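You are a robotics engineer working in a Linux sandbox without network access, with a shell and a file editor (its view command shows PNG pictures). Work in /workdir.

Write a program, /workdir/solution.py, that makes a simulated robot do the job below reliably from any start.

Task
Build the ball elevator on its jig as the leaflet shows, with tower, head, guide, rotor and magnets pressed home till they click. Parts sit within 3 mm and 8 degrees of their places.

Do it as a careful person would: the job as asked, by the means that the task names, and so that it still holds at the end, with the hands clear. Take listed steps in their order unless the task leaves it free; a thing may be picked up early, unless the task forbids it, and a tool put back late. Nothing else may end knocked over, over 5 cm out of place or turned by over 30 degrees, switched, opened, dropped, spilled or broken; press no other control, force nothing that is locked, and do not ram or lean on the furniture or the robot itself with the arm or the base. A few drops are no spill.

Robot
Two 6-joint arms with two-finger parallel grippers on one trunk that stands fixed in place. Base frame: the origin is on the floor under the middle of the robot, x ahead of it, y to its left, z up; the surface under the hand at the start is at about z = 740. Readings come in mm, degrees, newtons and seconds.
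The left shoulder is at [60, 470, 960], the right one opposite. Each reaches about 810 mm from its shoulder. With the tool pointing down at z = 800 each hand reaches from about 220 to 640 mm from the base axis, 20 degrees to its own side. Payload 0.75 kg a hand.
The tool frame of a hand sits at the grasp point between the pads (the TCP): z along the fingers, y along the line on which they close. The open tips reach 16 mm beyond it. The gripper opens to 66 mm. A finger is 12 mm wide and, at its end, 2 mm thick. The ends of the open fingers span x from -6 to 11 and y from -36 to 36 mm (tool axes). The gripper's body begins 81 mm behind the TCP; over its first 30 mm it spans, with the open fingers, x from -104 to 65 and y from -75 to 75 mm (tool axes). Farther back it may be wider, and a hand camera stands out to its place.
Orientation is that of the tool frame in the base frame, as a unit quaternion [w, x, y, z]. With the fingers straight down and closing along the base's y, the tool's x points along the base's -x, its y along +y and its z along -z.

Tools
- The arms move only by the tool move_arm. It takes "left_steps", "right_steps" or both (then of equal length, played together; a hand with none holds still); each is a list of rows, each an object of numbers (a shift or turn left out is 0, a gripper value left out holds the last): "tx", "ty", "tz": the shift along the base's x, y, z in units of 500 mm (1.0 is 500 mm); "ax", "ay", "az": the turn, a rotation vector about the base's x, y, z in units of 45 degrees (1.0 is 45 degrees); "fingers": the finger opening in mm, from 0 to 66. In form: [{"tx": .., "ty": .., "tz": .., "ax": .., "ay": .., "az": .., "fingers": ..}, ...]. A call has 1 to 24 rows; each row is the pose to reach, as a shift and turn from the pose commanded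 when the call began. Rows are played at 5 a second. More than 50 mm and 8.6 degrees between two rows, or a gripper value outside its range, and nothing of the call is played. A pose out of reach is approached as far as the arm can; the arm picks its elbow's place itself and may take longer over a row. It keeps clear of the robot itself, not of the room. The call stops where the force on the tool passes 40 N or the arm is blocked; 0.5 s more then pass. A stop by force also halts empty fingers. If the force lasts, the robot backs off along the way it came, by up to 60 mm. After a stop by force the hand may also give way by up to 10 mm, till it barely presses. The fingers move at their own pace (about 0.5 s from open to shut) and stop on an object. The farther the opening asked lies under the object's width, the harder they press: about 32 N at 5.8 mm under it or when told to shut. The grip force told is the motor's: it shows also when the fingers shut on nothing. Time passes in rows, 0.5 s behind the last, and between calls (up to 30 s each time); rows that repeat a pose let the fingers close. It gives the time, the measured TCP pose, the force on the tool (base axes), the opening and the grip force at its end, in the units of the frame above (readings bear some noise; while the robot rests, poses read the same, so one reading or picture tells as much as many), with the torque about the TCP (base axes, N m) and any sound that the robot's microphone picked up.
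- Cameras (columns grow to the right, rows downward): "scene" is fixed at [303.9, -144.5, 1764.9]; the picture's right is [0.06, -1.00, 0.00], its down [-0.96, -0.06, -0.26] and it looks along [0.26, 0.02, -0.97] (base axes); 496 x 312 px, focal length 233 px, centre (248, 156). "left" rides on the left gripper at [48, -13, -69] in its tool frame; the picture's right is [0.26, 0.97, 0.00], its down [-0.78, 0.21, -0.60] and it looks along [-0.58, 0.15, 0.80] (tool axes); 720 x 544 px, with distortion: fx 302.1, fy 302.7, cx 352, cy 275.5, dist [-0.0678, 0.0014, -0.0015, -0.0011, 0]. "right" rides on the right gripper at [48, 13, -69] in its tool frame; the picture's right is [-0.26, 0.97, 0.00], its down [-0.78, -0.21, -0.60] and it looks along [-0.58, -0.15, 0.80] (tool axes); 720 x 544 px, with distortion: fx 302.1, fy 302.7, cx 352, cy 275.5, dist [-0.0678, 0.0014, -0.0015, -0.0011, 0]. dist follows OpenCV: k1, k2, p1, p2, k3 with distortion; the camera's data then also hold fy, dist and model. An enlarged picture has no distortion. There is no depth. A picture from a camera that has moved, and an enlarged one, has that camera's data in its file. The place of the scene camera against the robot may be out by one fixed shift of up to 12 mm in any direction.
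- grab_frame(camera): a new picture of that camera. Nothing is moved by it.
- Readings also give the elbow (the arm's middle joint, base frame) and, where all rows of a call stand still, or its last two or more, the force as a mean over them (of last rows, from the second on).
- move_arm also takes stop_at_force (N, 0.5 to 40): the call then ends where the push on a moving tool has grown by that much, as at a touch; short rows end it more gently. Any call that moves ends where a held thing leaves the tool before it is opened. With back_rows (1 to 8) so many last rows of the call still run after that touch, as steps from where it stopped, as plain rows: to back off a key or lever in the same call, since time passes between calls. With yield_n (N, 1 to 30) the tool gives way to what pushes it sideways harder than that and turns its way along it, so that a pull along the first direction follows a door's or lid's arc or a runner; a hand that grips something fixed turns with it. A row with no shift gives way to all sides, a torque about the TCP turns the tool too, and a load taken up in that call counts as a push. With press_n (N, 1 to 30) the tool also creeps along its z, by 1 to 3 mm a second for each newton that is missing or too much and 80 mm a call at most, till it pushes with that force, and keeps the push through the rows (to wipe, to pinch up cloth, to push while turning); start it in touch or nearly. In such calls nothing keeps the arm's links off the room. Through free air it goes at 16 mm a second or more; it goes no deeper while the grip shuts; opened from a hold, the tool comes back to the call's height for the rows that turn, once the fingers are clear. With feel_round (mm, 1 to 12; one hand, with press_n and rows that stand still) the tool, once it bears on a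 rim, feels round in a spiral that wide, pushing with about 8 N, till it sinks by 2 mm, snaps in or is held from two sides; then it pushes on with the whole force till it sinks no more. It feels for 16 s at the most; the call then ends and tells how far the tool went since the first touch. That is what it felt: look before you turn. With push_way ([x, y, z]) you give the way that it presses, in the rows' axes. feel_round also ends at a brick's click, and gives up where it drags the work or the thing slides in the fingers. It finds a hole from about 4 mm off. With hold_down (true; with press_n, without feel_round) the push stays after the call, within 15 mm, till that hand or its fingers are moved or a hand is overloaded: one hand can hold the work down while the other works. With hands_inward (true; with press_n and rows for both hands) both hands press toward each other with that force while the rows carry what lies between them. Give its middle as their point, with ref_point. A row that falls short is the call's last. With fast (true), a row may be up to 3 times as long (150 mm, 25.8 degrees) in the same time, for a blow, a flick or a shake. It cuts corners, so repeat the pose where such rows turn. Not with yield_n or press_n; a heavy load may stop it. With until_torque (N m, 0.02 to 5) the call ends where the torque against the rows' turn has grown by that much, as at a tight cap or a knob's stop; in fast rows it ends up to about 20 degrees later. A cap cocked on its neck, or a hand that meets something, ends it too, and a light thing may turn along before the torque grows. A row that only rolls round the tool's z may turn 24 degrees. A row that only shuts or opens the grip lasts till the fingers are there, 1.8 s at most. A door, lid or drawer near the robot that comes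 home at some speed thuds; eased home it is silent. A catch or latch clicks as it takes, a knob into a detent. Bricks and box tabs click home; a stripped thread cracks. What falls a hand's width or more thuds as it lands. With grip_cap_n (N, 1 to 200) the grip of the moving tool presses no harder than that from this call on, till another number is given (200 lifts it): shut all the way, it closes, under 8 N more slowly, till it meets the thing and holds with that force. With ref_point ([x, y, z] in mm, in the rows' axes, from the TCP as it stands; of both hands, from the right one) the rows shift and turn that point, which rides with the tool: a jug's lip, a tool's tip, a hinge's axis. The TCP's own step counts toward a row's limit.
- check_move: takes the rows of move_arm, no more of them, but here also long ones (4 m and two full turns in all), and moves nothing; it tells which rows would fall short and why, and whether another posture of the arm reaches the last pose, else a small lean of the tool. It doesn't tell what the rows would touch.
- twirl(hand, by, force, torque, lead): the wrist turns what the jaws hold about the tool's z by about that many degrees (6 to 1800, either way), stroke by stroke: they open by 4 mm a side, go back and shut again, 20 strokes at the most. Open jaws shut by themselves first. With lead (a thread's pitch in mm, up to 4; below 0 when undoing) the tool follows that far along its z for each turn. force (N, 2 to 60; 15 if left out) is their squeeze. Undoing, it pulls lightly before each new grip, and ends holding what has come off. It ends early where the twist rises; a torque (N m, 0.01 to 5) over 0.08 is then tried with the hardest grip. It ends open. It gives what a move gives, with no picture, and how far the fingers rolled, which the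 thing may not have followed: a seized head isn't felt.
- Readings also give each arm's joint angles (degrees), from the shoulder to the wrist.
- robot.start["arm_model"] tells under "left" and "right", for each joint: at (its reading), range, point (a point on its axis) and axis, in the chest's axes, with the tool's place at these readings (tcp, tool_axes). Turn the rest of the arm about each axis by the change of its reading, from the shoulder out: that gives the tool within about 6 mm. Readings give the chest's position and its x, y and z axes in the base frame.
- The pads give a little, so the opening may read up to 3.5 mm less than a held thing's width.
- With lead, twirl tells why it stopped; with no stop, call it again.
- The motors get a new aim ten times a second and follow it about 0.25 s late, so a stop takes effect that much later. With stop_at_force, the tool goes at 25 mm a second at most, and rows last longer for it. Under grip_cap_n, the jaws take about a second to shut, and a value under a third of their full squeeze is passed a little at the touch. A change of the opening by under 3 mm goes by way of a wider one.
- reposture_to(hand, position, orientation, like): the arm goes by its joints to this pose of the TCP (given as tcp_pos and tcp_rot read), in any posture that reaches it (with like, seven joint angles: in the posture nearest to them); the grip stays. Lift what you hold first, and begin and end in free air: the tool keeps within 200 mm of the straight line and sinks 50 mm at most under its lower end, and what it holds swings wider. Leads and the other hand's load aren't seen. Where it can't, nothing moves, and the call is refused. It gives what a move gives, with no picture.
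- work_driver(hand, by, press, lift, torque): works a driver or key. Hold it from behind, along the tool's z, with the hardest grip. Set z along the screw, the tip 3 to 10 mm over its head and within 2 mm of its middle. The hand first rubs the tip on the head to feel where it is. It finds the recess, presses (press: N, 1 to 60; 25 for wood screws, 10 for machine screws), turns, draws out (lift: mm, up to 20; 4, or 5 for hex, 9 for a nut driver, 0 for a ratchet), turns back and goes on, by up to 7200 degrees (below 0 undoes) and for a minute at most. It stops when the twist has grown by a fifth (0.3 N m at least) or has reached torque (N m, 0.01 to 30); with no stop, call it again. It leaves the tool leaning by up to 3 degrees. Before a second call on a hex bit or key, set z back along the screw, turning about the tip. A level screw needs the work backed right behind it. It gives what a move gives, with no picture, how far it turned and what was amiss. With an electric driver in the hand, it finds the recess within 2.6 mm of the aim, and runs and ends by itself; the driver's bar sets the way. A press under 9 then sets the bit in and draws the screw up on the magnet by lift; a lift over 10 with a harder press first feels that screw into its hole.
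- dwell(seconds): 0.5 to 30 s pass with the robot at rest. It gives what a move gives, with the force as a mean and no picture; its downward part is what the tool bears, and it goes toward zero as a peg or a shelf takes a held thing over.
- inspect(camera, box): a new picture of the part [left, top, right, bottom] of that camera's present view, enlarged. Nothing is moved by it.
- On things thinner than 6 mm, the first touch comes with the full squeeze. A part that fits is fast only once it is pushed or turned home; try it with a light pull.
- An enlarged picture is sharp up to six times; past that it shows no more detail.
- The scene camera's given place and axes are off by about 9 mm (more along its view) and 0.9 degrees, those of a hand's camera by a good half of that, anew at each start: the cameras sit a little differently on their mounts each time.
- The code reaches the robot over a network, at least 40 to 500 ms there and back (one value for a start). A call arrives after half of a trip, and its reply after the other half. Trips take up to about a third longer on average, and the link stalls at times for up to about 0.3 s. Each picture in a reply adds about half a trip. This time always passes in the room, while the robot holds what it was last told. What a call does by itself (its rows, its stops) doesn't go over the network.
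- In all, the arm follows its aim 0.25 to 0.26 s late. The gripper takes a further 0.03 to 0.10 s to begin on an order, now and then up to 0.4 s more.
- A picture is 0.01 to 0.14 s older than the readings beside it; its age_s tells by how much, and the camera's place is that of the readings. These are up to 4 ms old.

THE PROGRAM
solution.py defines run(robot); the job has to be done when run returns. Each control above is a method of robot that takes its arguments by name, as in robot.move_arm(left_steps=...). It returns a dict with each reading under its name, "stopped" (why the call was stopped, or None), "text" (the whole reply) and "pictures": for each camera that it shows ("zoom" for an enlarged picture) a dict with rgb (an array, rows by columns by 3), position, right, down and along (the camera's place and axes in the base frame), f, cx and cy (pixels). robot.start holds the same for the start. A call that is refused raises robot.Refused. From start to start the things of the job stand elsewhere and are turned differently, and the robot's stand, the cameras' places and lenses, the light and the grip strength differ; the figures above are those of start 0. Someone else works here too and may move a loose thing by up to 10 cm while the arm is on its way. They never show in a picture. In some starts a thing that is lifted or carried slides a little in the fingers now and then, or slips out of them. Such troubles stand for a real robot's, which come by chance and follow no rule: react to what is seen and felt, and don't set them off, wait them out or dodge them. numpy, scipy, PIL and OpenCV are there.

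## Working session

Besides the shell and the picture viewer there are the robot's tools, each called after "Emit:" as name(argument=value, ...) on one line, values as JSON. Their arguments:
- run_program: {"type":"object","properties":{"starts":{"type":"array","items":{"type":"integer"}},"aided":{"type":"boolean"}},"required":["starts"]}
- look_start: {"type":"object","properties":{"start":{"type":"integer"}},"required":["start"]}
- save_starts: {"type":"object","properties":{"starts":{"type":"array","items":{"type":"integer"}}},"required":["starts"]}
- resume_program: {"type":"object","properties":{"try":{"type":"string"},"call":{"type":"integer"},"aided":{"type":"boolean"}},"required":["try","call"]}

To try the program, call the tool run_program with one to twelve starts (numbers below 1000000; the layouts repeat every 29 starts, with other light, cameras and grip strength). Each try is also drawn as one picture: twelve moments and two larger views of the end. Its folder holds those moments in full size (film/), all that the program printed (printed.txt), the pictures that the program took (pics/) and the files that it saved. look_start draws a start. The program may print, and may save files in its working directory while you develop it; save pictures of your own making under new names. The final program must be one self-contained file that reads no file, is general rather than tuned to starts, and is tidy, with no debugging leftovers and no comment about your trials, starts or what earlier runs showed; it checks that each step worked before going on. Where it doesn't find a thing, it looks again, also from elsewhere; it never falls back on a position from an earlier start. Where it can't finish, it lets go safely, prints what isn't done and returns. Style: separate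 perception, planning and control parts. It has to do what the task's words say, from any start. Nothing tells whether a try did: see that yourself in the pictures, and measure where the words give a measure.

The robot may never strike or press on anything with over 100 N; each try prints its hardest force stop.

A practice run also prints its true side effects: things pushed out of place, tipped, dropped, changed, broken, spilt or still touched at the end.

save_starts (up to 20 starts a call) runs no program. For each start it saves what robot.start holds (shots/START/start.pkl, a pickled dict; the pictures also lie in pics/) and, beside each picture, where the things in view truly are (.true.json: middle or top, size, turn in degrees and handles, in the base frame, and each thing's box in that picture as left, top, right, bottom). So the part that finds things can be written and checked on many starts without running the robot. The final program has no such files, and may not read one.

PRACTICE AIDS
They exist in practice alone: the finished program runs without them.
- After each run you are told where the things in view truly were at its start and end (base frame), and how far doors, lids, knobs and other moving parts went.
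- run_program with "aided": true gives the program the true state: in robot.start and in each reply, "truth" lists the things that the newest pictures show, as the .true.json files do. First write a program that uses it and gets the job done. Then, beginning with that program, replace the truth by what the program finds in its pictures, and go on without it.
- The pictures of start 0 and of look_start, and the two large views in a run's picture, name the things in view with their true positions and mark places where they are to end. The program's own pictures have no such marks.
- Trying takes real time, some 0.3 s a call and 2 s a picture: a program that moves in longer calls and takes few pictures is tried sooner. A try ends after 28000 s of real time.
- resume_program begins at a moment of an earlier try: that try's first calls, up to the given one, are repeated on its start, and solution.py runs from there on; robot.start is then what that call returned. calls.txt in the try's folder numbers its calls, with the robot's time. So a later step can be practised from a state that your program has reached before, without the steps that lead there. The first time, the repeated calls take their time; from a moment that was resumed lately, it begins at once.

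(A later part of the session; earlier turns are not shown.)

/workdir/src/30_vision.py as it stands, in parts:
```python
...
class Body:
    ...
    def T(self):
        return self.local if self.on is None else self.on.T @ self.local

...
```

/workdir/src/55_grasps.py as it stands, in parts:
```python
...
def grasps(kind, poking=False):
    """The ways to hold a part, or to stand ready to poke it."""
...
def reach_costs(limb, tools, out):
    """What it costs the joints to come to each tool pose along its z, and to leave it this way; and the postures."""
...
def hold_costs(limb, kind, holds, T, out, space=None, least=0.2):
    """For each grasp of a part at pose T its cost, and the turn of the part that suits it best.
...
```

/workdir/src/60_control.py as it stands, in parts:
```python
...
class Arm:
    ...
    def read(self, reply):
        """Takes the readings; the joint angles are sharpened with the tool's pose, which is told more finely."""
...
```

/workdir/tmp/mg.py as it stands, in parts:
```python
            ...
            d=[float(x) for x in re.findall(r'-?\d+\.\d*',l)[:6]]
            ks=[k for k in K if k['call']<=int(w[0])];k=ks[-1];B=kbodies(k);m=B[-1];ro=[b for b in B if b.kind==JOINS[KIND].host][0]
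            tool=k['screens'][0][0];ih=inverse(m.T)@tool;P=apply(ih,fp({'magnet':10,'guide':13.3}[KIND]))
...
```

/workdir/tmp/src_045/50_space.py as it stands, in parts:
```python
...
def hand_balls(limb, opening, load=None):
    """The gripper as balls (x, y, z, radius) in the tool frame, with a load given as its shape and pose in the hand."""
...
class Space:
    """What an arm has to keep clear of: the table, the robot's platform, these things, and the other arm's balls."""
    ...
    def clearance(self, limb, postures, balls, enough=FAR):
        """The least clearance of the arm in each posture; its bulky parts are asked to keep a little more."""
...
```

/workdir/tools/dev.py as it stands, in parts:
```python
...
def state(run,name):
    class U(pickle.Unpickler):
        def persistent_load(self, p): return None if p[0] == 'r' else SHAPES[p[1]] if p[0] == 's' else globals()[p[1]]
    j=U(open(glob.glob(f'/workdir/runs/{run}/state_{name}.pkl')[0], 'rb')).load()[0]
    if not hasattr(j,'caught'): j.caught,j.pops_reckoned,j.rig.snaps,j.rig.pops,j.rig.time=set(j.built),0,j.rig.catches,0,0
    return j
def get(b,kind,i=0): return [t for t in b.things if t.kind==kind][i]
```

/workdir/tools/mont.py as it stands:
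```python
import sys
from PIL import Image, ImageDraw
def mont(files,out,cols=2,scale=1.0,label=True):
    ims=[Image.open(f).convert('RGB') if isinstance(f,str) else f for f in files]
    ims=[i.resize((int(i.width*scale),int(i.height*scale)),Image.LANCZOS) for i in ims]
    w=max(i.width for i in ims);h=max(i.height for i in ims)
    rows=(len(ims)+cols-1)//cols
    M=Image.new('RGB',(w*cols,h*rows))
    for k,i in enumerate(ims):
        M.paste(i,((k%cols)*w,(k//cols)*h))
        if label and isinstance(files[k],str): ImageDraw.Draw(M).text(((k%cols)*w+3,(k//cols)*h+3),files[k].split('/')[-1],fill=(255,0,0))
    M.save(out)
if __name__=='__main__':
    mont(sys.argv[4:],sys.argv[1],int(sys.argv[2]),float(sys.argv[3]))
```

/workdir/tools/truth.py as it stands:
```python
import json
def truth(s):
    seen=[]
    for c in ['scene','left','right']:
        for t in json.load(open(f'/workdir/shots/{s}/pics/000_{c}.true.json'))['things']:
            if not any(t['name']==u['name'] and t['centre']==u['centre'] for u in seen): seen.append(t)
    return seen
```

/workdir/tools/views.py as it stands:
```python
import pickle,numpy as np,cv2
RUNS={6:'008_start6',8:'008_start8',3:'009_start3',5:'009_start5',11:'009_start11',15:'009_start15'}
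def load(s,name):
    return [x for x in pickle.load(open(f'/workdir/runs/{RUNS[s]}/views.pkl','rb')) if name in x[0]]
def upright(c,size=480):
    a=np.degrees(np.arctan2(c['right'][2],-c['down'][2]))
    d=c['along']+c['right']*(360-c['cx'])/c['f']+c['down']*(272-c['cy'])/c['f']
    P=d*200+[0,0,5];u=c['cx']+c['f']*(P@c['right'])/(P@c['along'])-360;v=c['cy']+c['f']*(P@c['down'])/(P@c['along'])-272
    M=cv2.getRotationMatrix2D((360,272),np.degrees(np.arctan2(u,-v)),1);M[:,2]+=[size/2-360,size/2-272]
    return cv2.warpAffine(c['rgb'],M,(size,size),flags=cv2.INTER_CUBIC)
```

```bash
cd /workdir && export OMP_NUM_THREADS=1; sed -i "s/k=ks\[-1\];B/k=[x for x in ks if x['call']==ks[-1]['call']][0];B/" tmp/mg.py; timeout 400 python3 tmp/mg.py guide | tr -s ' ' | cut -c1-100 | grep "^5"; cat > tmp/t.py <<'E'
exec(open('/workdir/tools/dev.py').read())
j=state('045_start4',414)
for t in j.things: print(t.kind,t.T[:3,3].round(0),t.T[:3,0],t.T[:3,2])
p=get(j,'foot');h=grasps('foot')
for l in j.limbs:
    c0=hold_costs(l,'foot',h,p.T,Z)[0];print(l.hand,np.isfinite(c0).sum())
    for i in np.flatnonzero(np.isfinite(c0)):
        tool=p.T@h.tools[i];_,q=reach_costs(l,tool,Z);B=hand_balls(l,min(66,h.widths[i]+6))
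        print('  ',h.widths[i],tool[:3,2],tool[:3,0],{t.kind:round(float(c),1) for t in j.things if t is not p and (c:=Space([t]).clearance(l,q,B,8).min())<1})
E
python3 tmp/t.py
```

```text
5:10 738 up h0.2 tilt 0.2 clear 1.4 now 1.5 pad [-23.2 -10. 6.5] app [0.2 1. 0. ] 4N-0.7/0.2 SNAP 
5:11 935 up h0.1 tilt 0.1 clear 0.5 now 0.4 pad [ 0.5 -1. 6.2] app [ 0.6 0. -0.8] 2N0.5/0.1 SNAP 
5:13 649 up h1.0 tilt 1.7 clear 5.1 now 4.5 pad [-22.7 -12.2 6.4] app [ 0.5 0.9 -0. ] 2N2.2/0.3 SNAP
5:14 828 up h0.2 tilt 1.3 clear 2.2 now 2.7 pad [-1.7 -0.8 7.3] app [-0.2 0. -1. ] 2N-0.3/0.5 SNAP 
5:15 466 up h-0.1 tilt 0.6 clear 0.5 now 0.4 pad [ 0.2 -1. 5.4] app [ 0.5 0. -0.9] 2N-0.2/0.9 SNAP 
5:17 566 up h-0.0 tilt 0.2 clear 7.3 now 6.8 pad [-25.1 -11.2 6.8] app [0.3 0.9 0. ] 2N-1.1/0.1 SNAP
5:3 652 up h0.0 tilt 0.2 clear 0.7 now 0.7 pad [ 1.1 -1.3 6.1] app [ 0.5 -0. -0.9] 2N-0.1/0.7 SNAP 
5:6 820 up h2.3 tilt 1.8 clear 0.4 now 1.1 pad [-1.2 -0.9 6. ] app [-0.9 0. -0.5] 6N0.7/1.4 
5:6 879 up h2.2 tilt 2.3 clear 0.4 now 1.2 pad [-1.2 -0.9 6. ] app [-0.9 -0. -0.5] 2N1.6/0.8 POP 
5:6 928 up h2.1 tilt 0.9 clear 0.3 now 0.9 pad [-1.5 -0.9 5.7] app [-0.9 -0. -0.5] 6N1.4/0.8 SNAP 
5:6 945 up h2.2 tilt 1.7 clear 0.3 now 1.1 pad [-1.5 -0.9 5.7] app [-0.9 -0. -0.5] 2N1.6/0.8 POP SNA
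5:6 964 up h2.1 tilt 1.2 clear 0.4 now 1.0 pad [-1.4 -0.9 5.7] app [-0.9 -0. -0.5] 6N1.0/0.9 SNAP 
5:8 631 up h0.4 tilt 0.4 clear 0.9 now 1.4 pad [-2.9 -0.9 6.6] app [-0.5 -0. -0.9] 2N1.0/1.7 SNAP SN
5:9 651 up h2.5 tilt 3.4 clear 0.3 now 1.1 pad [ 0.6 -0.7 4.3] app [ 0.5 -0. -0.9] 6N-0.1/2.2 
5:9 673 up h1.0 tilt 3.6 clear 0.2 now 0.4 pad [ 0.8 -0.7 4.3] app [ 0.5 -0. -0.9] 10N-0.2/1.0 SNAP 
jig [419. -14. 740.] [-0.33  0.94  0.  ] [-0. -0.  1.]
leaflet [842.  71. 740.] [ 1.    0.01 -0.  ] [ 0. -0.  1.]
table [630. -25. 740.] [1.   0.03 0.  ] [0. 0. 1.]
white tray [414. 212. 740.] [-0.02 -1.    0.  ] [0. 0. 1.]
dark tray [ 420. -269.  740.] [ 0.04 -1.    0.  ] [0. 0. 1.]
rotor [399. 263. 752.] [0.9  0.44 0.01] [-0.   -0.01  1.  ]
motor [ 468. -248.  752.] [ 0.21 -0.98  0.  ] [-0.  0.  1.]
guide [615. 357. 759.] [-0.37  0.74  0.56] [-0.46 -0.67  0.59]
cover [ 389. -468.  749.] [ 0. -0. -1.] [ 0.34  0.94 -0.  ]
head [ 568. -152.  748.] [ 0.86  0.5  -0.  ] [0. 0. 1.]
magnet [615. 171. 747.] [1.   0.   0.01] [-0.01 -0.01  1.  ]
magnet [597. 106. 747.] [1.   0.   0.01] [-0.01 -0.03  1.  ]
foot [573. -45. 740.] [-0.26 -0.97  0.  ] [0. 0. 1.]
magnet [467.  81. 746.] [ 1.   -0.01  0.02] [-0.02 -0.02  1.  ]
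tower [ 484. -100.  749.] [-0.68  0.74 -0.  ] [-0.  0.  1.]
left 0
right 6
   58.0 [ 0.13  0.48 -0.87] [0.22 0.84 0.5 ] {'head': -4.3, 'tower': -8.0}
   58.0 [ 0.16  0.62 -0.77] [0.2  0.74 0.64] {'head': -7.6, 'tower': -13.9}
   58.0 [ 0.2   0.74 -0.64] [-0.17 -0.62 -0.77] {'head': -12.0, 'tower': -17.2}
   58.0 [ 0.16  0.62 -0.77] [-0.2  -0.74 -0.64] {'head': -10.8, 'tower': -11.0}
   58.0 [ 0.13  0.48 -0.87] [-0.22 -0.84 -0.5 ] {'head': -5.9, 'tower': -3.4}
   13.2 [ 0.48 -0.13 -0.87] [-0.84  0.22 -0.5 ] {'tower': -13.3}
```

View /workdir/runs/045_start4/film.png

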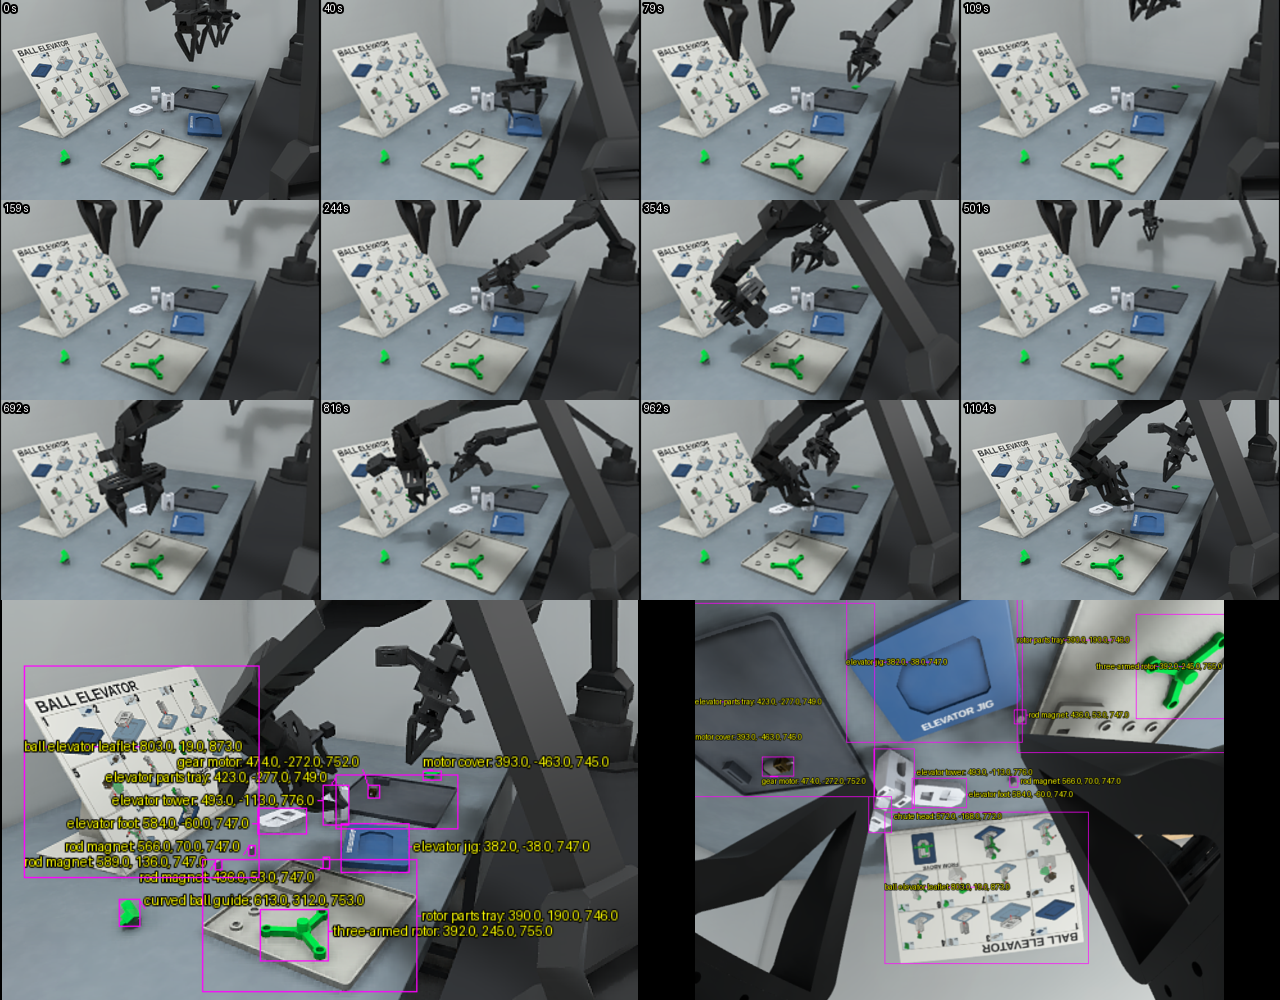

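```bash
cd /workdir; wc -l src/*.py; cat src/90_job.py
```

```text
    23 src/00_head.py
   276 src/10_geometry.py
    77 src/15_kinematics.py
   146 src/20_shapes.py
   320 src/30_vision.py
   136 src/35_map.py
   456 src/40_finding.py
   217 src/50_space.py
   248 src/55_grasps.py
   100 src/57_site.py
   243 src/60_control.py
   268 src/70_bench.py
   387 src/80_handling.py
   234 src/90_job.py
  3131 total


# ======================================================================================================
# The job
# ======================================================================================================

class Job(Fitter):
    """Goes through the leaflet's steps, checks each, and starts a step over where it went wrong."""

    MOST_ROUNDS, MOST_SETBACKS, MOST_SECONDS = 120, 10, 4200

    def __init__(self, robot):
        super().__init__(robot)
        self.site, self.sited, self.finished = None, False, False
        self.setbacks, self.unsettled = 0, False
        self.shunned = {kind: np.zeros((2, len(grasps(kind).costs))) for kind in PARTS}
        self.pressed, self.supports = Counter(), {}
        self.caught, self.pops_reckoned = set(), 0   # the parts whose catches are known to hold

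    def build(self):
        for _ in range(self.MOST_ROUNDS):
            save(self, _STATE["calls"])
            try:
                self.advance()
            except (Setback, self.rig.robot.Refused) as setback:
                print("Starting a step over:", setback)
                log("SETBACK", setback)
                self.setbacks, self.unsettled = self.setbacks + 1, True
            if self.finished:
                return
            if self.setbacks > self.MOST_SETBACKS or self.rig.time > self.MOST_SECONDS:
                break
        raise Setback("too many steps had to be done over")

    def advance(self):
        """Does the next thing that has to be done."""
        if self.site is None:
            self.things, self.jig = [], None
            self.calibrate()
            self.survey()
            self.site, self.unsettled = Site(self.limbs), False
        elif self.unsettled:
            self.recover()
        elif not self.sited and len(self.built) == 1:
            self.site_jig()
        elif loose := self.loose_parts():
            self.mend(loose[0])
        elif steps := self.open_steps():
            self.bring(*steps[0])
        else:
            self.audit((-60, 60))
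            if not self.loose_parts() and not self.open_steps():
                for arm in self.arms:
                    self.go(arm, PARKED)
                self.finished = True

    def open_steps(self):
        """The kind, host and seat of each part that is still to go onto what is built, in the leaflet's order."""
        steps = []
        for kind, join in JOINS.items():
            taken = [part.seat[:3, 3] for part in self.built if part.kind == kind]
            for host in (thing for thing in self.built if thing.kind == join.host):
                seats = [turn(Z * 120 * place) @ join.seat for place in range(PARTS.count(kind))]
                steps += [(kind, host, seat) for seat in sorted(seats, key=lambda seat: (host.T @ seat)[2, 3])
                          if all(norm(seat[:3, 3] - spot) > 20 for spot in taken)]
        return steps

    def site_jig(self):
        """One step towards having the jig where both arms can work on it."""
        path, blockers = self.site.way(self.jig, self.lying)
        carried = [arm.held for arm in self.arms if arm.held]
        if not len(path):
            self.sited = True
        elif carried or blockers:
            part = (carried + blockers)[0]
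            self.carry(Route(self.limbs, part, self.lying, reserved=[Thing("jig", T) for T in path[::4]]))
        else:
            self.slide_jig(path)

    def bring(self, kind, host, seat):
        """Gets a part of this kind into its seat, or one leg of the way there."""
        def candidates():
            return [thing for thing in self.things if thing.kind == kind and thing not in self.built]

        if not candidates():
            self.search()
        if not candidates():
            raise Setback("the %s can't be found" % kind)
        carried = [arm.held for arm in self.arms if arm.held]
        part = (carried + candidates())[0]
        if part.kind == kind:
            self.carry(Route(self.limbs, part, self.lying, host, seat, self.fees(kind)))
        else:
            self.carry(Route(self.limbs, part, self.lying))

    def carry(self, route):
        """Takes a part, unless it is held already, and brings it to the route's next stop."""
        part = route.part
        arm = next((arm for arm in self.arms if arm.held is part), None)
        may_fit = arm is None or self.setbacks % 2 == 1
        if arm is None:
            hold = route.first_hold(part.T, self.shunned[part.kind])
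            if hold is None:
                return self.rake(part)
            side, index, twist = hold
            arm, tools = self.arms[side], route.holds.tools
            log("PICK", part.kind, arm.hand, tools[index][:3, 2], tools[index][:3, 1], route.holds.widths[index])
            self.shunned[part.kind][side] += 0.5 * (np.abs(tools[:, :3, :3] - tools[index, :3, :3]).max((1, 2)) < 0.3) * (self.setbacks > 0)
            if not self.pick(arm, part, twist, tools[index], route.holds.widths[index]):
                self.setbacks += 1
                return
        goal, final = route.goal(arm.limb, arm.in_hand, arm.opening, may_fit)
        if final:
            self.insert(arm, route.host, inverse(route.host.T) @ goal)
            self.audit((0,))
            if part in self.built:
                self.setbacks = 0
        else:
            log("SET DOWN", goal[:3, 3])
            self.set_down(arm, goal)

    def audit(self, asides):
        """Looks at the elevator with both cameras. A part that isn't on it after all is looked for."""
        top = max(apply(thing.T, thing.shape.corners)[:, 2].max() for thing in self.built)
        middle = np.r_[self.jig.centre[:2], (top + TABLE) / 2]
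        views = [self.view(arm, middle, 85, self.towards(arm, middle, 35, aside), 230, 25)
                 for aside in asides for arm in self.arms if not arm.held]
        supports = self.supports = fit_elevator(views, self.built)
        log("audit", self.rig.snaps - self.rig.pops, *["%s %d z%.1f %.1f/%.0f" % (p.kind[:3], 100 * supports.get(p, -.01), difference(p.seat, p.local)[2], *gap(p.seat, p.local)) for p in self.built[1:]])
        for view in views: keep("audit", view, *self.built)
        if supports.get(self.jig, 1) < 0.45:
            raise Setback("the elevator isn't where it was")
        gone = [part for part in self.built[1:] if supports.get(part, 1) < 0.42
                and all(supports.get(rider, 0) < 0.42 for rider in self.built if part in rider.chain())]
        if gone and len(asides) < 3:
            return self.audit((-55, 10, 55))
        for part in gone:
            self.forget(part)
        for _ in PARTS:
            found = [find_in_seat(views, *step, self.built) for step in self.open_steps() if step[0] in self.missing()]
            if not any(found):
                break
            self.things.append(next(filter(None, found)))
        self.reckon_clicks()
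        if gone:
            self.search_near(self.jig.centre)

    def reckon_clicks(self):
        """After a pop every catch is in doubt, till the clicks add up again or each part has been pressed once more."""
        rig, clicking = self.rig, {part for part in self.built[1:] if JOINS[part.kind].clicks}
        if rig.pops > self.pops_reckoned:
            self.caught, self.pops_reckoned = set(), rig.pops
        if rig.snaps - rig.pops >= len(clicking) or clicking <= self.caught:
            self.caught, rig.snaps = clicking, rig.pops + len(clicking)

    def in_doubt(self, part):
        return JOINS[part.kind].clicks and part not in self.caught

    def fault(self, part):
        """How far a part is seen to stand out of its seat, where 1 is as much as is let pass."""
        x, y, out, *turned = difference(part.seat, part.local)
        shut_in = part.kind in ("motor", "cover") and any(other.kind == "head" for other in self.built)
        if shut_in or out < -2.5 or self.supports.get(part, 0) < 0.5:
            return 0.0
        return max(norm((x, y, max(out, 0))) / 2.2, norm(turned) / (3 if part.kind in ("foot", "tower", "head") else 6.5))

    def loose_parts(self):
        """The parts that stand out of their seats or whose catches are in doubt, the worst first."""
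        loose = [part for part in self.built[1:] if self.pressed[part] < 3 and (self.fault(part) > 1 or self.in_doubt(part))]
        return sorted(loose, key=lambda part: self.pressed[part] - self.fault(part) - JOINS[part.kind].force / 15
                      - 10 * (part.kind == "foot"))

    def mend(self, part):
        carried = [arm.held for arm in self.arms if arm.held]
        if carried:
            return self.carry(Route(self.limbs, carried[0], self.lying))
        self.pressed[part] += 1
        if self.press(part):
            self.caught |= {part, part.on} if part.kind == "head" else {part}
        self.audit((0,))
        if not any(self.fault(each) > 1 or self.in_doubt(each) for each in self.built[1:]):
            self.pressed.clear()

    def recover(self):
        """Gets the hands clear after a setback, and finds the jig and any dropped part anew."""
        for arm in self.arms:
            if arm.clasped:
                self.rig.relax(arm)
                self.let_go(arm)
        dropped = []
        for arm in self.arms:
            if arm.held:
                self.rig.grip(arm, 0)
                if arm.opening < 2:
                    arm.held.local = arm.tool @ arm.in_hand
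                    dropped.append(arm.held)
                    self.things.remove(arm.held)
                    arm.held = None
        before = self.jig.T
        self.locate_jig()
        self.sited &= np.less(gap(before, self.jig.T), (15, 8)).all()
        self.unsettled = False
        if len(self.built) > 1:
            self.audit((-40, 40))
        for part in dropped:
            self.search_near(part.centre)

    def give_up(self):
        """Puts down what is carried, lets go of the rest and takes the hands away, as far as that can be done."""
        for arm in self.arms:
            with suppress(Exception):
                if arm.clasped:
                    self.let_go(arm)
                if arm.held:
                    self.set_down(arm, Route(self.limbs, arm.held, self.lying).goal(arm.limb, arm.in_hand, arm.opening, False)[0])
            with suppress(Exception):
                self.go(arm, PARKED)

    def shortcomings(self):
        parts = self.built[1:]
        lacks = ["%d %s not in" % (count, kind) for kind, count in (Counter(PARTS) - Counter(part.kind for part in parts)).items()]
        lacks += ["the %s is out of its seat" % part.kind for part in parts if self.fault(part) > 1.35]
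        return lacks + ["the %s wasn't heard to click" % part.kind for part in parts if self.in_doubt(part)]


def run(robot):
    job = Job(robot)
    try:
        job.build()
    except Exception as error:
        print("Stopped:", error)
        job.give_up()
    lacks = job.shortcomings()
    print("Not done: " + "; ".join(lacks) if lacks else "The ball elevator is built.")
```

```bash
cd /workdir; cat src/80_handling.py
```

```text
# ======================================================================================================
# Control: taking parts, setting them down and putting them in
# ======================================================================================================

class Fitter(Bench):
    """The bench with the skills of handling parts."""

    HOLD_DOWN = 9 * -Z   # the push (N) of a hand that steadies the elevator

    def glance(self, arm, part, T):
        """The pose of a part as this hand's camera sees it from close by; it is expected near pose T."""
        if part in self.built:
            twist = inverse(part.T) @ arm.bias @ T
            self.line_up(arm, apply(arm.tool, PAD), 45)
            return inverse(arm.bias) @ part.T @ twist
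        view = self.rig.look(arm, apply(T, part.shape.centre), part.shape.radius + 12)
        score, seen = find_near(view, part.kind, T, self.near(part))
        log("   glance", part.kind, score, apply(seen - T, part.shape.centre), gap(T, seen)[1])
        keep("glance", view, Thing(part.kind, seen))
        if score < SURE[part.kind] - 0.1:
            self.withdraw(arm)
            raise Missed("the %s isn't where it was" % part.kind)
        return seen

    def seize(self, arm, part, twist, grasp, width):
        """Shuts the fingers on a part, turned by the twist, with the tool at the grasp in its frame.

        Gives the part's pose in the tool frame just before they shut.
        """
        rig, T, arm.bias = self.rig, part.T @ twist, np.eye(4)
        opening = widest_opening(arm.limb, T @ grasp, width, self.space(arm, [part], other=False))
        rig.grip(arm, opening)
        self.go(arm, arm.limb.posture(T @ grasp @ shift(z=-STAND_OFF)))
        for back in (14, 0):
            T = self.glance(arm, part, T)
            tool = T @ grasp @ shift(z=-back)
            rig.slide(arm, tool @ shift(z=-3), free=back > 0)
            rig.settle(arm, tool, unit(tool[:3, 2] - Z), np.array([1.2, 1, 1.3, 1.5, 1.5, 1.5]) + back / 20, pose(PAD), 3)
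        if part is self.jig:
            self.feed(arm, shift(z=-2) @ T @ grasp, -Z, PAD, 2)
        rig.relax(arm)
        in_hand, arm.clasped = inverse(arm.tool) @ T, part
        rig.grip(arm, 0)
        log("   gripped", part.kind, arm.opening, width, difference(inverse(in_hand), grasp))
        if not -4 < arm.opening - width < 2:
            self.let_go(arm, width)
            raise Missed("the fingers missed the %s" % part.kind)
        return in_hand

    def pick(self, arm, part, twist, grasp, width):
        """Takes a loose part and lifts it, and tells whether it did. A part that has been moved is found anew instead."""
        try:
            in_hand = self.seize(arm, part, twist, grasp, width)
        except Missed:
            log("MISSED", part.kind)
            self.find_again(part)
            return False
        self.map.drop(part)
        x, _, z, _, angle, _ = difference(pose(PAD), in_hand @ grasp @ pose(PAD))
        arm.held, arm.clasped = part, None
        arm.in_hand = shift(x, 0, z) @ turn_about(PAD, Y * angle) @ inverse(grasp)
        self.rig.slide(arm, shift(z=35) @ arm.tool, 40)
        self.check_hold(arm)
        return True

    def check_hold(self, arm):
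        """Looks how the part lies in the fingers."""
        part = arm.held
        view = self.rig.look(arm, apply(arm.tool @ arm.in_hand, part.shape.centre), part.shape.radius + 6)
        in_hand = find_in_hand(view, part.kind, arm.in_hand, [Thing(each.kind, inverse(arm.bias) @ each.T) for each in self.built])
        if in_hand is not arm.in_hand: log("   hold", part.kind, arm.opening, difference(pose(PAD), in_hand @ inverse(arm.in_hand) @ pose(PAD)).round(1))
        keep("hold", view, Thing(part.kind, arm.tool @ in_hand))
        if arm.opening < 2:
            raise Setback("the %s has left the fingers" % part.kind)
        arm.in_hand = in_hand

    def withdraw(self, arm, by=STAND_OFF):
        self.rig.slide(arm, arm.tool @ shift(z=-by))

    def let_go(self, arm, width=0):
        part, arm.held, arm.clasped = arm.held or arm.clasped, None, None
        self.rig.relax(arm)
        if arm.opening > 1:
            space = self.space(arm, [part], other=False)
            self.rig.grip(arm, widest_opening(arm.limb, arm.bias @ arm.tool, max(width, arm.opening), space))
        self.withdraw(arm)

    def set_down(self, arm, goal):
        """Lays the held part down at this pose, and looks how it has come to lie."""
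        part, tool, arm.bias = arm.held, goal @ inverse(arm.in_hand), np.eye(4)
        self.go(arm, arm.limb.posture(shift(z=35) @ tool))
        self.check_hold(arm)
        tool = goal @ inverse(arm.in_hand)
        self.rig.slide(arm, shift(z=5) @ tool)
        self.feed(arm, shift(z=-5) @ tool, -Z, apply(arm.in_hand, part.shape.centre), 2)
        part.local = arm.tool @ arm.in_hand
        self.let_go(arm)
        self.find_again(part)

    def rake(self, part):
        """Draws a part that can't be gripped where it lies to a handier place."""
        side, opening, tools = rake_stroke(self.limbs, part, self.lying)
        arm = self.arms[side]
        log("RAKE", part.kind, tools[1][:3, 3], tools[3][:3, 3])
        self.go(arm, arm.limb.posture(tools[0]), opening)
        self.rig.slide(arm, shift(z=6) @ tools[1])
        self.rig.settle(arm, tools[1], -Z, 3, pose(PAD), 3)
        for tool in tools[2:]:
            self.rig.slide(arm, tool, 35)
        part.local = pose(0.8 * (tools[3] - tools[1])[:3, 3]) @ part.T
        self.lose(part)

    def slide_jig(self, path):
        """Takes the jig by its wall and slides it along these poses, as far as one hold allows."""
        side, index, count = jig_hold(self.limbs, path, Space(self.lying[1:]))
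        arm, holds = self.arms[side], grasps("jig")
        log("SLIDE JIG", arm.hand, path[count - 1][:2, 3], turn_of(path[count - 1])[2], count)
        in_hand = self.seize(arm, self.jig, np.eye(4), holds.tools[index], holds.widths[index])
        with suppress(Setback):
            self.rig.haul(arm, path[2:count:2] @ inverse(path[0]) @ arm.tool)
        self.jig.local = arm.tool @ in_hand
        self.let_go(arm)
        self.locate_jig()

    def post_observer(self, arm, point):
        """Brings the other hand's camera to where it sees this point from the side; tells whether it could."""
        observer = self.rig.other(arm)
        directions = heading(np.arange(0, 360, 15), np.array([[12], [25], [40], [55]])).reshape(-1, 3)
        postures, directions = lookouts(observer.limb, point, directions, (150, 200, 260, 330))
        eyes = apply_each(observer.limb.tool(postures), observer.limb.mount[:3, 3])
        own = unit(arm.limb.camera(arm.reading)[:3, 3] - point)
        costs = 3 * (directions @ own) ** 2 + norm(eyes - point, axis=1) / 150 + 0.3 * effort(postures, observer.q)
        screens = [Body(arm.tool, finger_shape(round(arm.opening))), Body(arm.tool, HAND_BODY)] + self.built
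        spots = apply(arm.tool @ arm.in_hand, arm.held.shape.skin)
        costs += 4 * hidden_shares(spots[np.argsort(norm(spots - point, axis=1))[:24]], directions, screens)
        index = first_clear(observer.limb, postures, costs, observer.balls(), self.space(observer), 38)
        if index is not None:
            stations = find_path(observer.limb, observer.q, postures[index], observer.balls(), self.space(observer), self.margin)
            if stations is not None:
                self.rig.follow(observer, joined(stations, 10))
                return True
        return False

    def best_hold(self, arm, part, other):
        """The cost, twist, grasp and width of this arm's best hold on a part of the elevator; a small one is only poked."""
        holds = grasps(part.kind, part.kind in POKES)
        costs, twists = hold_costs(arm.limb, part.kind, holds, part.T, part.T[:3, 2] * (part.kind in POKES), self.space(arm, [part], other))
        costs += np.where(holds.costs < ONLY_TO_CARRY, holds.costs / 2, np.inf)
        best = costs.argmin()
        return costs[best], twists[best], holds.tools[best], holds.widths[best]

    def steadying_hold(self, arm, other):
        """The cost, part, twist, grasp and width with which this arm best steadies the elevator.

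        The head is to be preferred, since a push on the rotor's arms levers it up.
        """
        options = []
        for part in self.built:
            if part.kind in ("tower", "head"):
                cost, *hold = self.best_hold(arm, part, other)
                options.append((cost + 5 * (part.kind == "tower"), part, *hold))
        return min(options, key=first)

    def fees(self, kind):
        """What it costs the other hand when each arm presses in a part of this kind."""
        return [self.steadying_hold(self.rig.other(arm), False)[0] if kind in LEVEL else 0 for arm in self.arms]

    def steady(self, holder):
        cost, *hold = self.steadying_hold(holder, True)
        log("STEADY", hold[0].kind, cost, hold[2][:3, 2], apply(hold[2], PAD))
        if np.isinf(cost):
            raise Setback("the elevator can't be held")
        self.seize(holder, *hold)
        self.rig.ease({holder: holder.bearing_aim(holder.tool, 0 * Z, self.HOLD_DOWN, apply(holder.tool, PAD))})

    def line_up(self, arm, point, radius, observed=False):
        """Measures the elevator round this point, and how far this arm's reckoning is off the map.

        If the other hand's camera observes, the held part is measured with it.
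        """
        built, tool = self.built, Body(arm.bias @ arm.tool)
        views = [self.rig.look(arm, point, each) for each in (90, radius)]
        for view in views:
            view.camera.local, view.camera.on = arm.limb.mount, tool
        held = [Thing(arm.held.kind, arm.in_hand, tool)] if arm.held else []
        bodies, before = built + held, [part.local for part in built]
        free, pairs = [tool] + built[1:], list(itertools.product(views, in_sight(built)))
        ties = [Tie(tool, (1.5, 0.4), axes=pose(PAD))] + seat_ties(built[1:]) + [Tie(part, (1.5, 1.2), part.on) for part in built[1:]]
        if observed:
            view = self.rig.look(self.rig.other(arm), point, max(45, 1.5 * radius))
            view.screens[1:] = [Body(np.eye(4), screen.shape, tool) for screen in view.screens[1:]]
            free += [view.camera] + held
            ties.append(camera_tie(view, point))
            pairs += [(view, body) for body in in_sight(built) + held if len(trace := Trace(view, body, bodies)) > 0.15 * trace.whole]
        measured = held * observed
        fit(pairs, free, ties + [sight_tie(part, tool, views[0].eye) for part in measured], (4, 3, 2), bodies, 120)
        pairs += itertools.product(views, measured)
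        traces, _ = fit(pairs, free, ties + [hold_tie(part, tool, 0.5) for part in measured], (1.2, 0.7, 0.5), bodies, 120)
        support = mean_support(trace for trace in traces if trace.body in built and trace.view.limb is arm.limb)
        views += [view] * observed  # debug
        log("   line up", support, (apply(tool.T, PAD) - apply(arm.tool, PAD)).round(1), *[difference(arm.in_hand, part.local).round(1) for part in measured],
            " ".join("%s%d=%d" % (t.body.kind[:2], views.index(t.view), 100 * t.support()) for t in traces if len(t) > 20 and (t.body not in built or t.support() < .4)))
        for view in views: keep("line", view, *bodies)
        if support < 0.45:
            for part, T in zip(built, before):
                part.local = T
            raise Setback("the elevator isn't where it was")
        arm.bias = tool.T @ inverse(arm.tool)
        for part in measured:
            arm.in_hand = part.local

    def enter(self, arm, mouth, nose, way, hole):
        """Takes the nose (a frame riding on the tool) into a hole whose mouth it should meet with the tool at this pose.

        Where it lands on the rim instead, it is lifted and tried where the hole is then likeliest to be.
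        """
        def landing():
            return difference(mouth @ nose, arm.tool @ nose)[:3]

        def over():
            log("   try e", str(landing().round(1).tolist()).replace(" ", "").replace("0.", ".")[1:-1])
            *hole.tried, height = landing()
            return height < -1.5 or rig.sounds > sounds

        rig, sounds = self.rig, self.rig.sounds
        for _ in range(3):
            target = mouth @ nose @ shift(*hole.likeliest()) @ inverse(nose)
            rig.settle(arm, pose(-2.5 * way) @ target, way, np.r_[0.6 * hole.leeway + 0.1, 2, 1.5, 1.5, 1.5], nose, 5)
            to_go = ((target - arm.tool) @ nose)[:3, 3]
            if norm(to_go - 2.5 * way) > 2.2:
                break
            rig.nudge(arm, to_go + way)
            if over():
                return
            rig.nudge(arm, 1.5 * way)
            before = np.inf
            for force in np.arange(2, hole.force + 1, 2.5):
                if over():
                    return
                if force > 0.6 * hole.force + 0.5 and landing()[2] > before - 0.2:
                    break
                before = landing()[2]
                rig.ease({arm: arm.bearing_aim(pose(2 * way) @ arm.tool, way, force * way, (arm.tool @ nose)[:3, 3])})
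            if over():
                return
            hole.missed()
        rig.relax(arm)

    def feed(self, arm, goal, way, nose, most, stir=0.0):
        """Pushes the nose (tool frame) this way till a catch is heard, or it passes the goal or withstands so many N.

        The tool isn't turned meanwhile, since a turn would carry it aside. A hand that steadies the elevator pushes back.
        If all stays silent, the tool is stirred so far (mm) to each side under that push.
        """
        rig, holder, sounds = self.rig, self.rig.other(arm), self.rig.sounds
        goal = pose(apply(goal, nose) - apply(arm.tool, nose)) @ arm.tool
        steadied = holder.clasped is not None
        stand, force, counter, trim = holder.tool, 0.0, 0.0, np.zeros(3)
        lever = steadied * (apply(goal, nose)[2] - TABLE - 9) / (apply(stand, PAD)[2] - TABLE - 9)
        short = (apply(goal, nose) - apply(arm.tool, nose)) @ way
        for _ in range(40):
            ahead = (apply(arm.tool, nose) - apply(goal, nose)) @ way + (1.5 if short < 9 else 3)
            aims = {arm: arm.bearing_aim(pose(way * ahead + trim) @ goal, way, force * way, apply(arm.tool, nose))}
            if steadied:
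                aims[holder] = holder.bearing_aim(stand, 0 * way, self.HOLD_DOWN - (lever * force + counter) * way, apply(stand, PAD))
            rig.ease(aims)
            given = (apply(holder.tool, PAD) - apply(stand, PAD)) @ way
            aside = np.cross(way, np.cross(apply(goal, nose) - apply(arm.tool, nose), way))
            trim = np.clip(trim + 0.6 * unit(aside) * max(norm(aside) - 0.6, 0), -2.5, 2.5)
            counter = np.clip(counter + 0.6 * given, -3, 5)
            before, short = short, (apply(goal, nose) - apply(arm.tool, nose)) @ way + lever * given
            log("   try", "%.0fN" % force, "%.1f/%.1f%s" % (short, norm(aside), "/%.1f" % given if steadied else ""))
            if rig.sounds > sounds or short < -4 or norm(aside) > 4 or force >= most and before - short < 0.3:
                break
            force = np.clip(force + (2 + force / 5 if before - short < 0.5 else -1.0 * (before - short > 2)), 0, most)
        middle = pose(0.5 * aside + way) @ arm.tool
        for side in heading((0, 180, 90, 270)) @ axes_from(way, arm.tool[:3, 1]).T:
            if stir and rig.sounds == sounds:
                rig.ease({arm: arm.bearing_aim(pose(stir * side) @ middle, unit(side + 0.5 * way), most * way, apply(arm.tool, nose))})
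                log("   try", "w", "%.1f/%.1f" % ((apply(goal, nose) - apply(arm.tool, nose)) @ way, (arm.tool - middle)[:3, 3] @ side))
        aims[arm] = arm.resting_aim(arm.q)
        if steadied:
            aims[holder] = holder.bearing_aim(holder.tool, 0 * way, self.HOLD_DOWN, apply(holder.tool, PAD))
        rig.ease(aims)

    def insert(self, arm, host, seat):
        """Puts the held part into its seat on the host and lets go of it. If it won't go in, it is drawn back."""
        rig, part, join = self.rig, arm.held, JOINS[arm.held.kind]
        hole, force, inside, catches, snaps = Hole(join), join.force, join.depth - 1.3, rig.catches, rig.snaps
        swivels = part.kind == "magnet"   # it is guided by its held end, and would drop out of its ring unless caught

        def tool_at(height):
            return inverse(arm.bias) @ host.T @ seat @ approach(part.kind, height) @ inverse(arm.in_hand)

        def height():
            return apply(inverse(host.T @ seat) @ arm.bias @ arm.tool @ arm.in_hand, join.nose)[2] - join.nose[2]

        def measure(observed):
            self.check_hold(arm)
            self.line_up(arm, apply(arm.tool @ arm.in_hand, join.nose), 0.6 * part.shape.radius + 16, observed)

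        def stays():
            near = height() < min(4, join.depth - 2) and gap(arm.tool @ arm.in_hand, tool_at(0) @ arm.in_hand)[0] < 6
            return near and (rig.snaps > snaps or not swivels)

        arm.bias = np.eye(4)
        self.go(arm, arm.limb.posture(tool_at(35)))
        try:
            measure(False)
            rig.slide(arm, tool_at(join.depth + 8))
            observed = self.post_observer(arm, apply(host.T @ seat @ shift(z=join.depth + 4), join.nose))
            measure(observed)
            if part.kind in LEVEL:
                self.steady(rig.other(arm))
                measure(observed := False)
            for _ in range(8):
                sounds = rig.sounds
                if height() > inside:
                    way = unit((tool_at(join.depth) - tool_at(join.depth + 2))[:3, 3])
                    self.enter(arm, tool_at(join.depth), arm.in_hand @ pose(join.nose), way, hole)
                if height() < inside and rig.sounds == sounds:
                    lead = apply(arm.in_hand, 13 * Z if swivels else join.nose)
                    self.feed(arm, tool_at(0), -(tool_at(0) @ arm.in_hand)[:3, 2], lead, force, 0.9 * swivels)
                    measure(observed)
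                log("FED", part.kind, difference(host.T @ seat @ pose(join.nose), arm.bias @ arm.tool @ arm.in_hand @ pose(join.nose)).round(1), rig.snaps, rig.pops)
                if stays() and (rig.catches > catches or height() < 1.5 and (not join.clicks or force > 1.5 * join.force)):
                    return
                if rig.catches < catches and part.kind in LEVEL:
                    raise Setback("a catch has let go")
                if -3 < height() < (2.5 if part.kind in LEVEL else inside) and force < 1.5 * join.force:
                    force *= 1.3
                    continue
                if height() > inside - 2:
                    hole.missed()
                rig.slide(arm, pose((tool_at(join.depth + 5) - tool_at(height()))[:3, 3]) @ arm.tool, free=False)
                measure(observed)
                if gap(arm.tool, tool_at(0))[1] > 15:
                    raise Setback("the %s has turned in the fingers" % part.kind)
                rig.slide(arm, tool_at(join.depth + 5))
                force, snaps = join.force, rig.snaps
            raise Setback("the %s didn't go in" % part.kind)
        finally:
            if stays():
                part.local, part.seat, part.on = inverse(host.T) @ arm.bias @ arm.tool @ arm.in_hand, seat, host
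                self.let_go(arm)
            else:
                for out in (join.depth + 2, 35):
                    if height() < out:
                        rig.slide(arm, pose((tool_at(out) - tool_at(height()))[:3, 3]) @ arm.tool, free=False)
            if rig.other(arm).clasped:
                self.let_go(rig.other(arm))

    def press(self, part):
        """Presses a part of the elevator home once more; tells whether it could be reached.

        The foot, which only lies in its pocket, is lifted and set in anew.
        """
        join = JOINS[part.kind]
        handle = next((thing for thing in self.built if part.kind == "foot" and thing.on is part), part)
        holds = [self.best_hold(arm, handle, False) for arm in self.arms]
        costs = np.add([hold[0] for hold in holds], self.fees(part.kind))
        arm = self.arms[costs.argmin()]
        log("PRESS", part.kind, costs)
        if np.isinf(costs.min()):
            return False
        if part.kind in LEVEL:
            self.steady(self.rig.other(arm))
        self.seize(arm, handle, *holds[costs.argmin()][1:])
        in_hand = inverse(arm.bias @ arm.tool) @ part.T
        goal = inverse(arm.bias) @ part.on.T @ part.seat @ inverse(in_hand)
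        way, to_go = -(goal @ in_hand)[:3, 2], apply(goal, PAD) - apply(arm.tool, PAD)
        if part.kind == "foot":
            for tool in (shift(z=7) @ arm.tool, shift(z=12) @ goal):
                self.rig.slide(arm, tool, 25, free=False)
            self.enter(arm, shift(z=join.depth) @ goal, in_hand, way, Hole(join))
        elif part.kind in POKES:
            goal = pose(way * (POKE_GAP + to_go @ way)) @ arm.tool
        elif norm(np.cross(way, to_go)) > 1.5:
            self.rig.slide(arm, pose(-way * max(0, to_go @ way)) @ goal, 15, free=False)
        self.feed(arm, goal, way, PAD, join.force + 1.5, 0.9 * (part.kind in LEVEL))
        part.local = part.seat if part.kind in POKES else inverse(part.on.T) @ arm.bias @ arm.tool @ in_hand
        for each in (arm, self.rig.other(arm)):
            if each.clasped:
                self.let_go(each)
        return True
```

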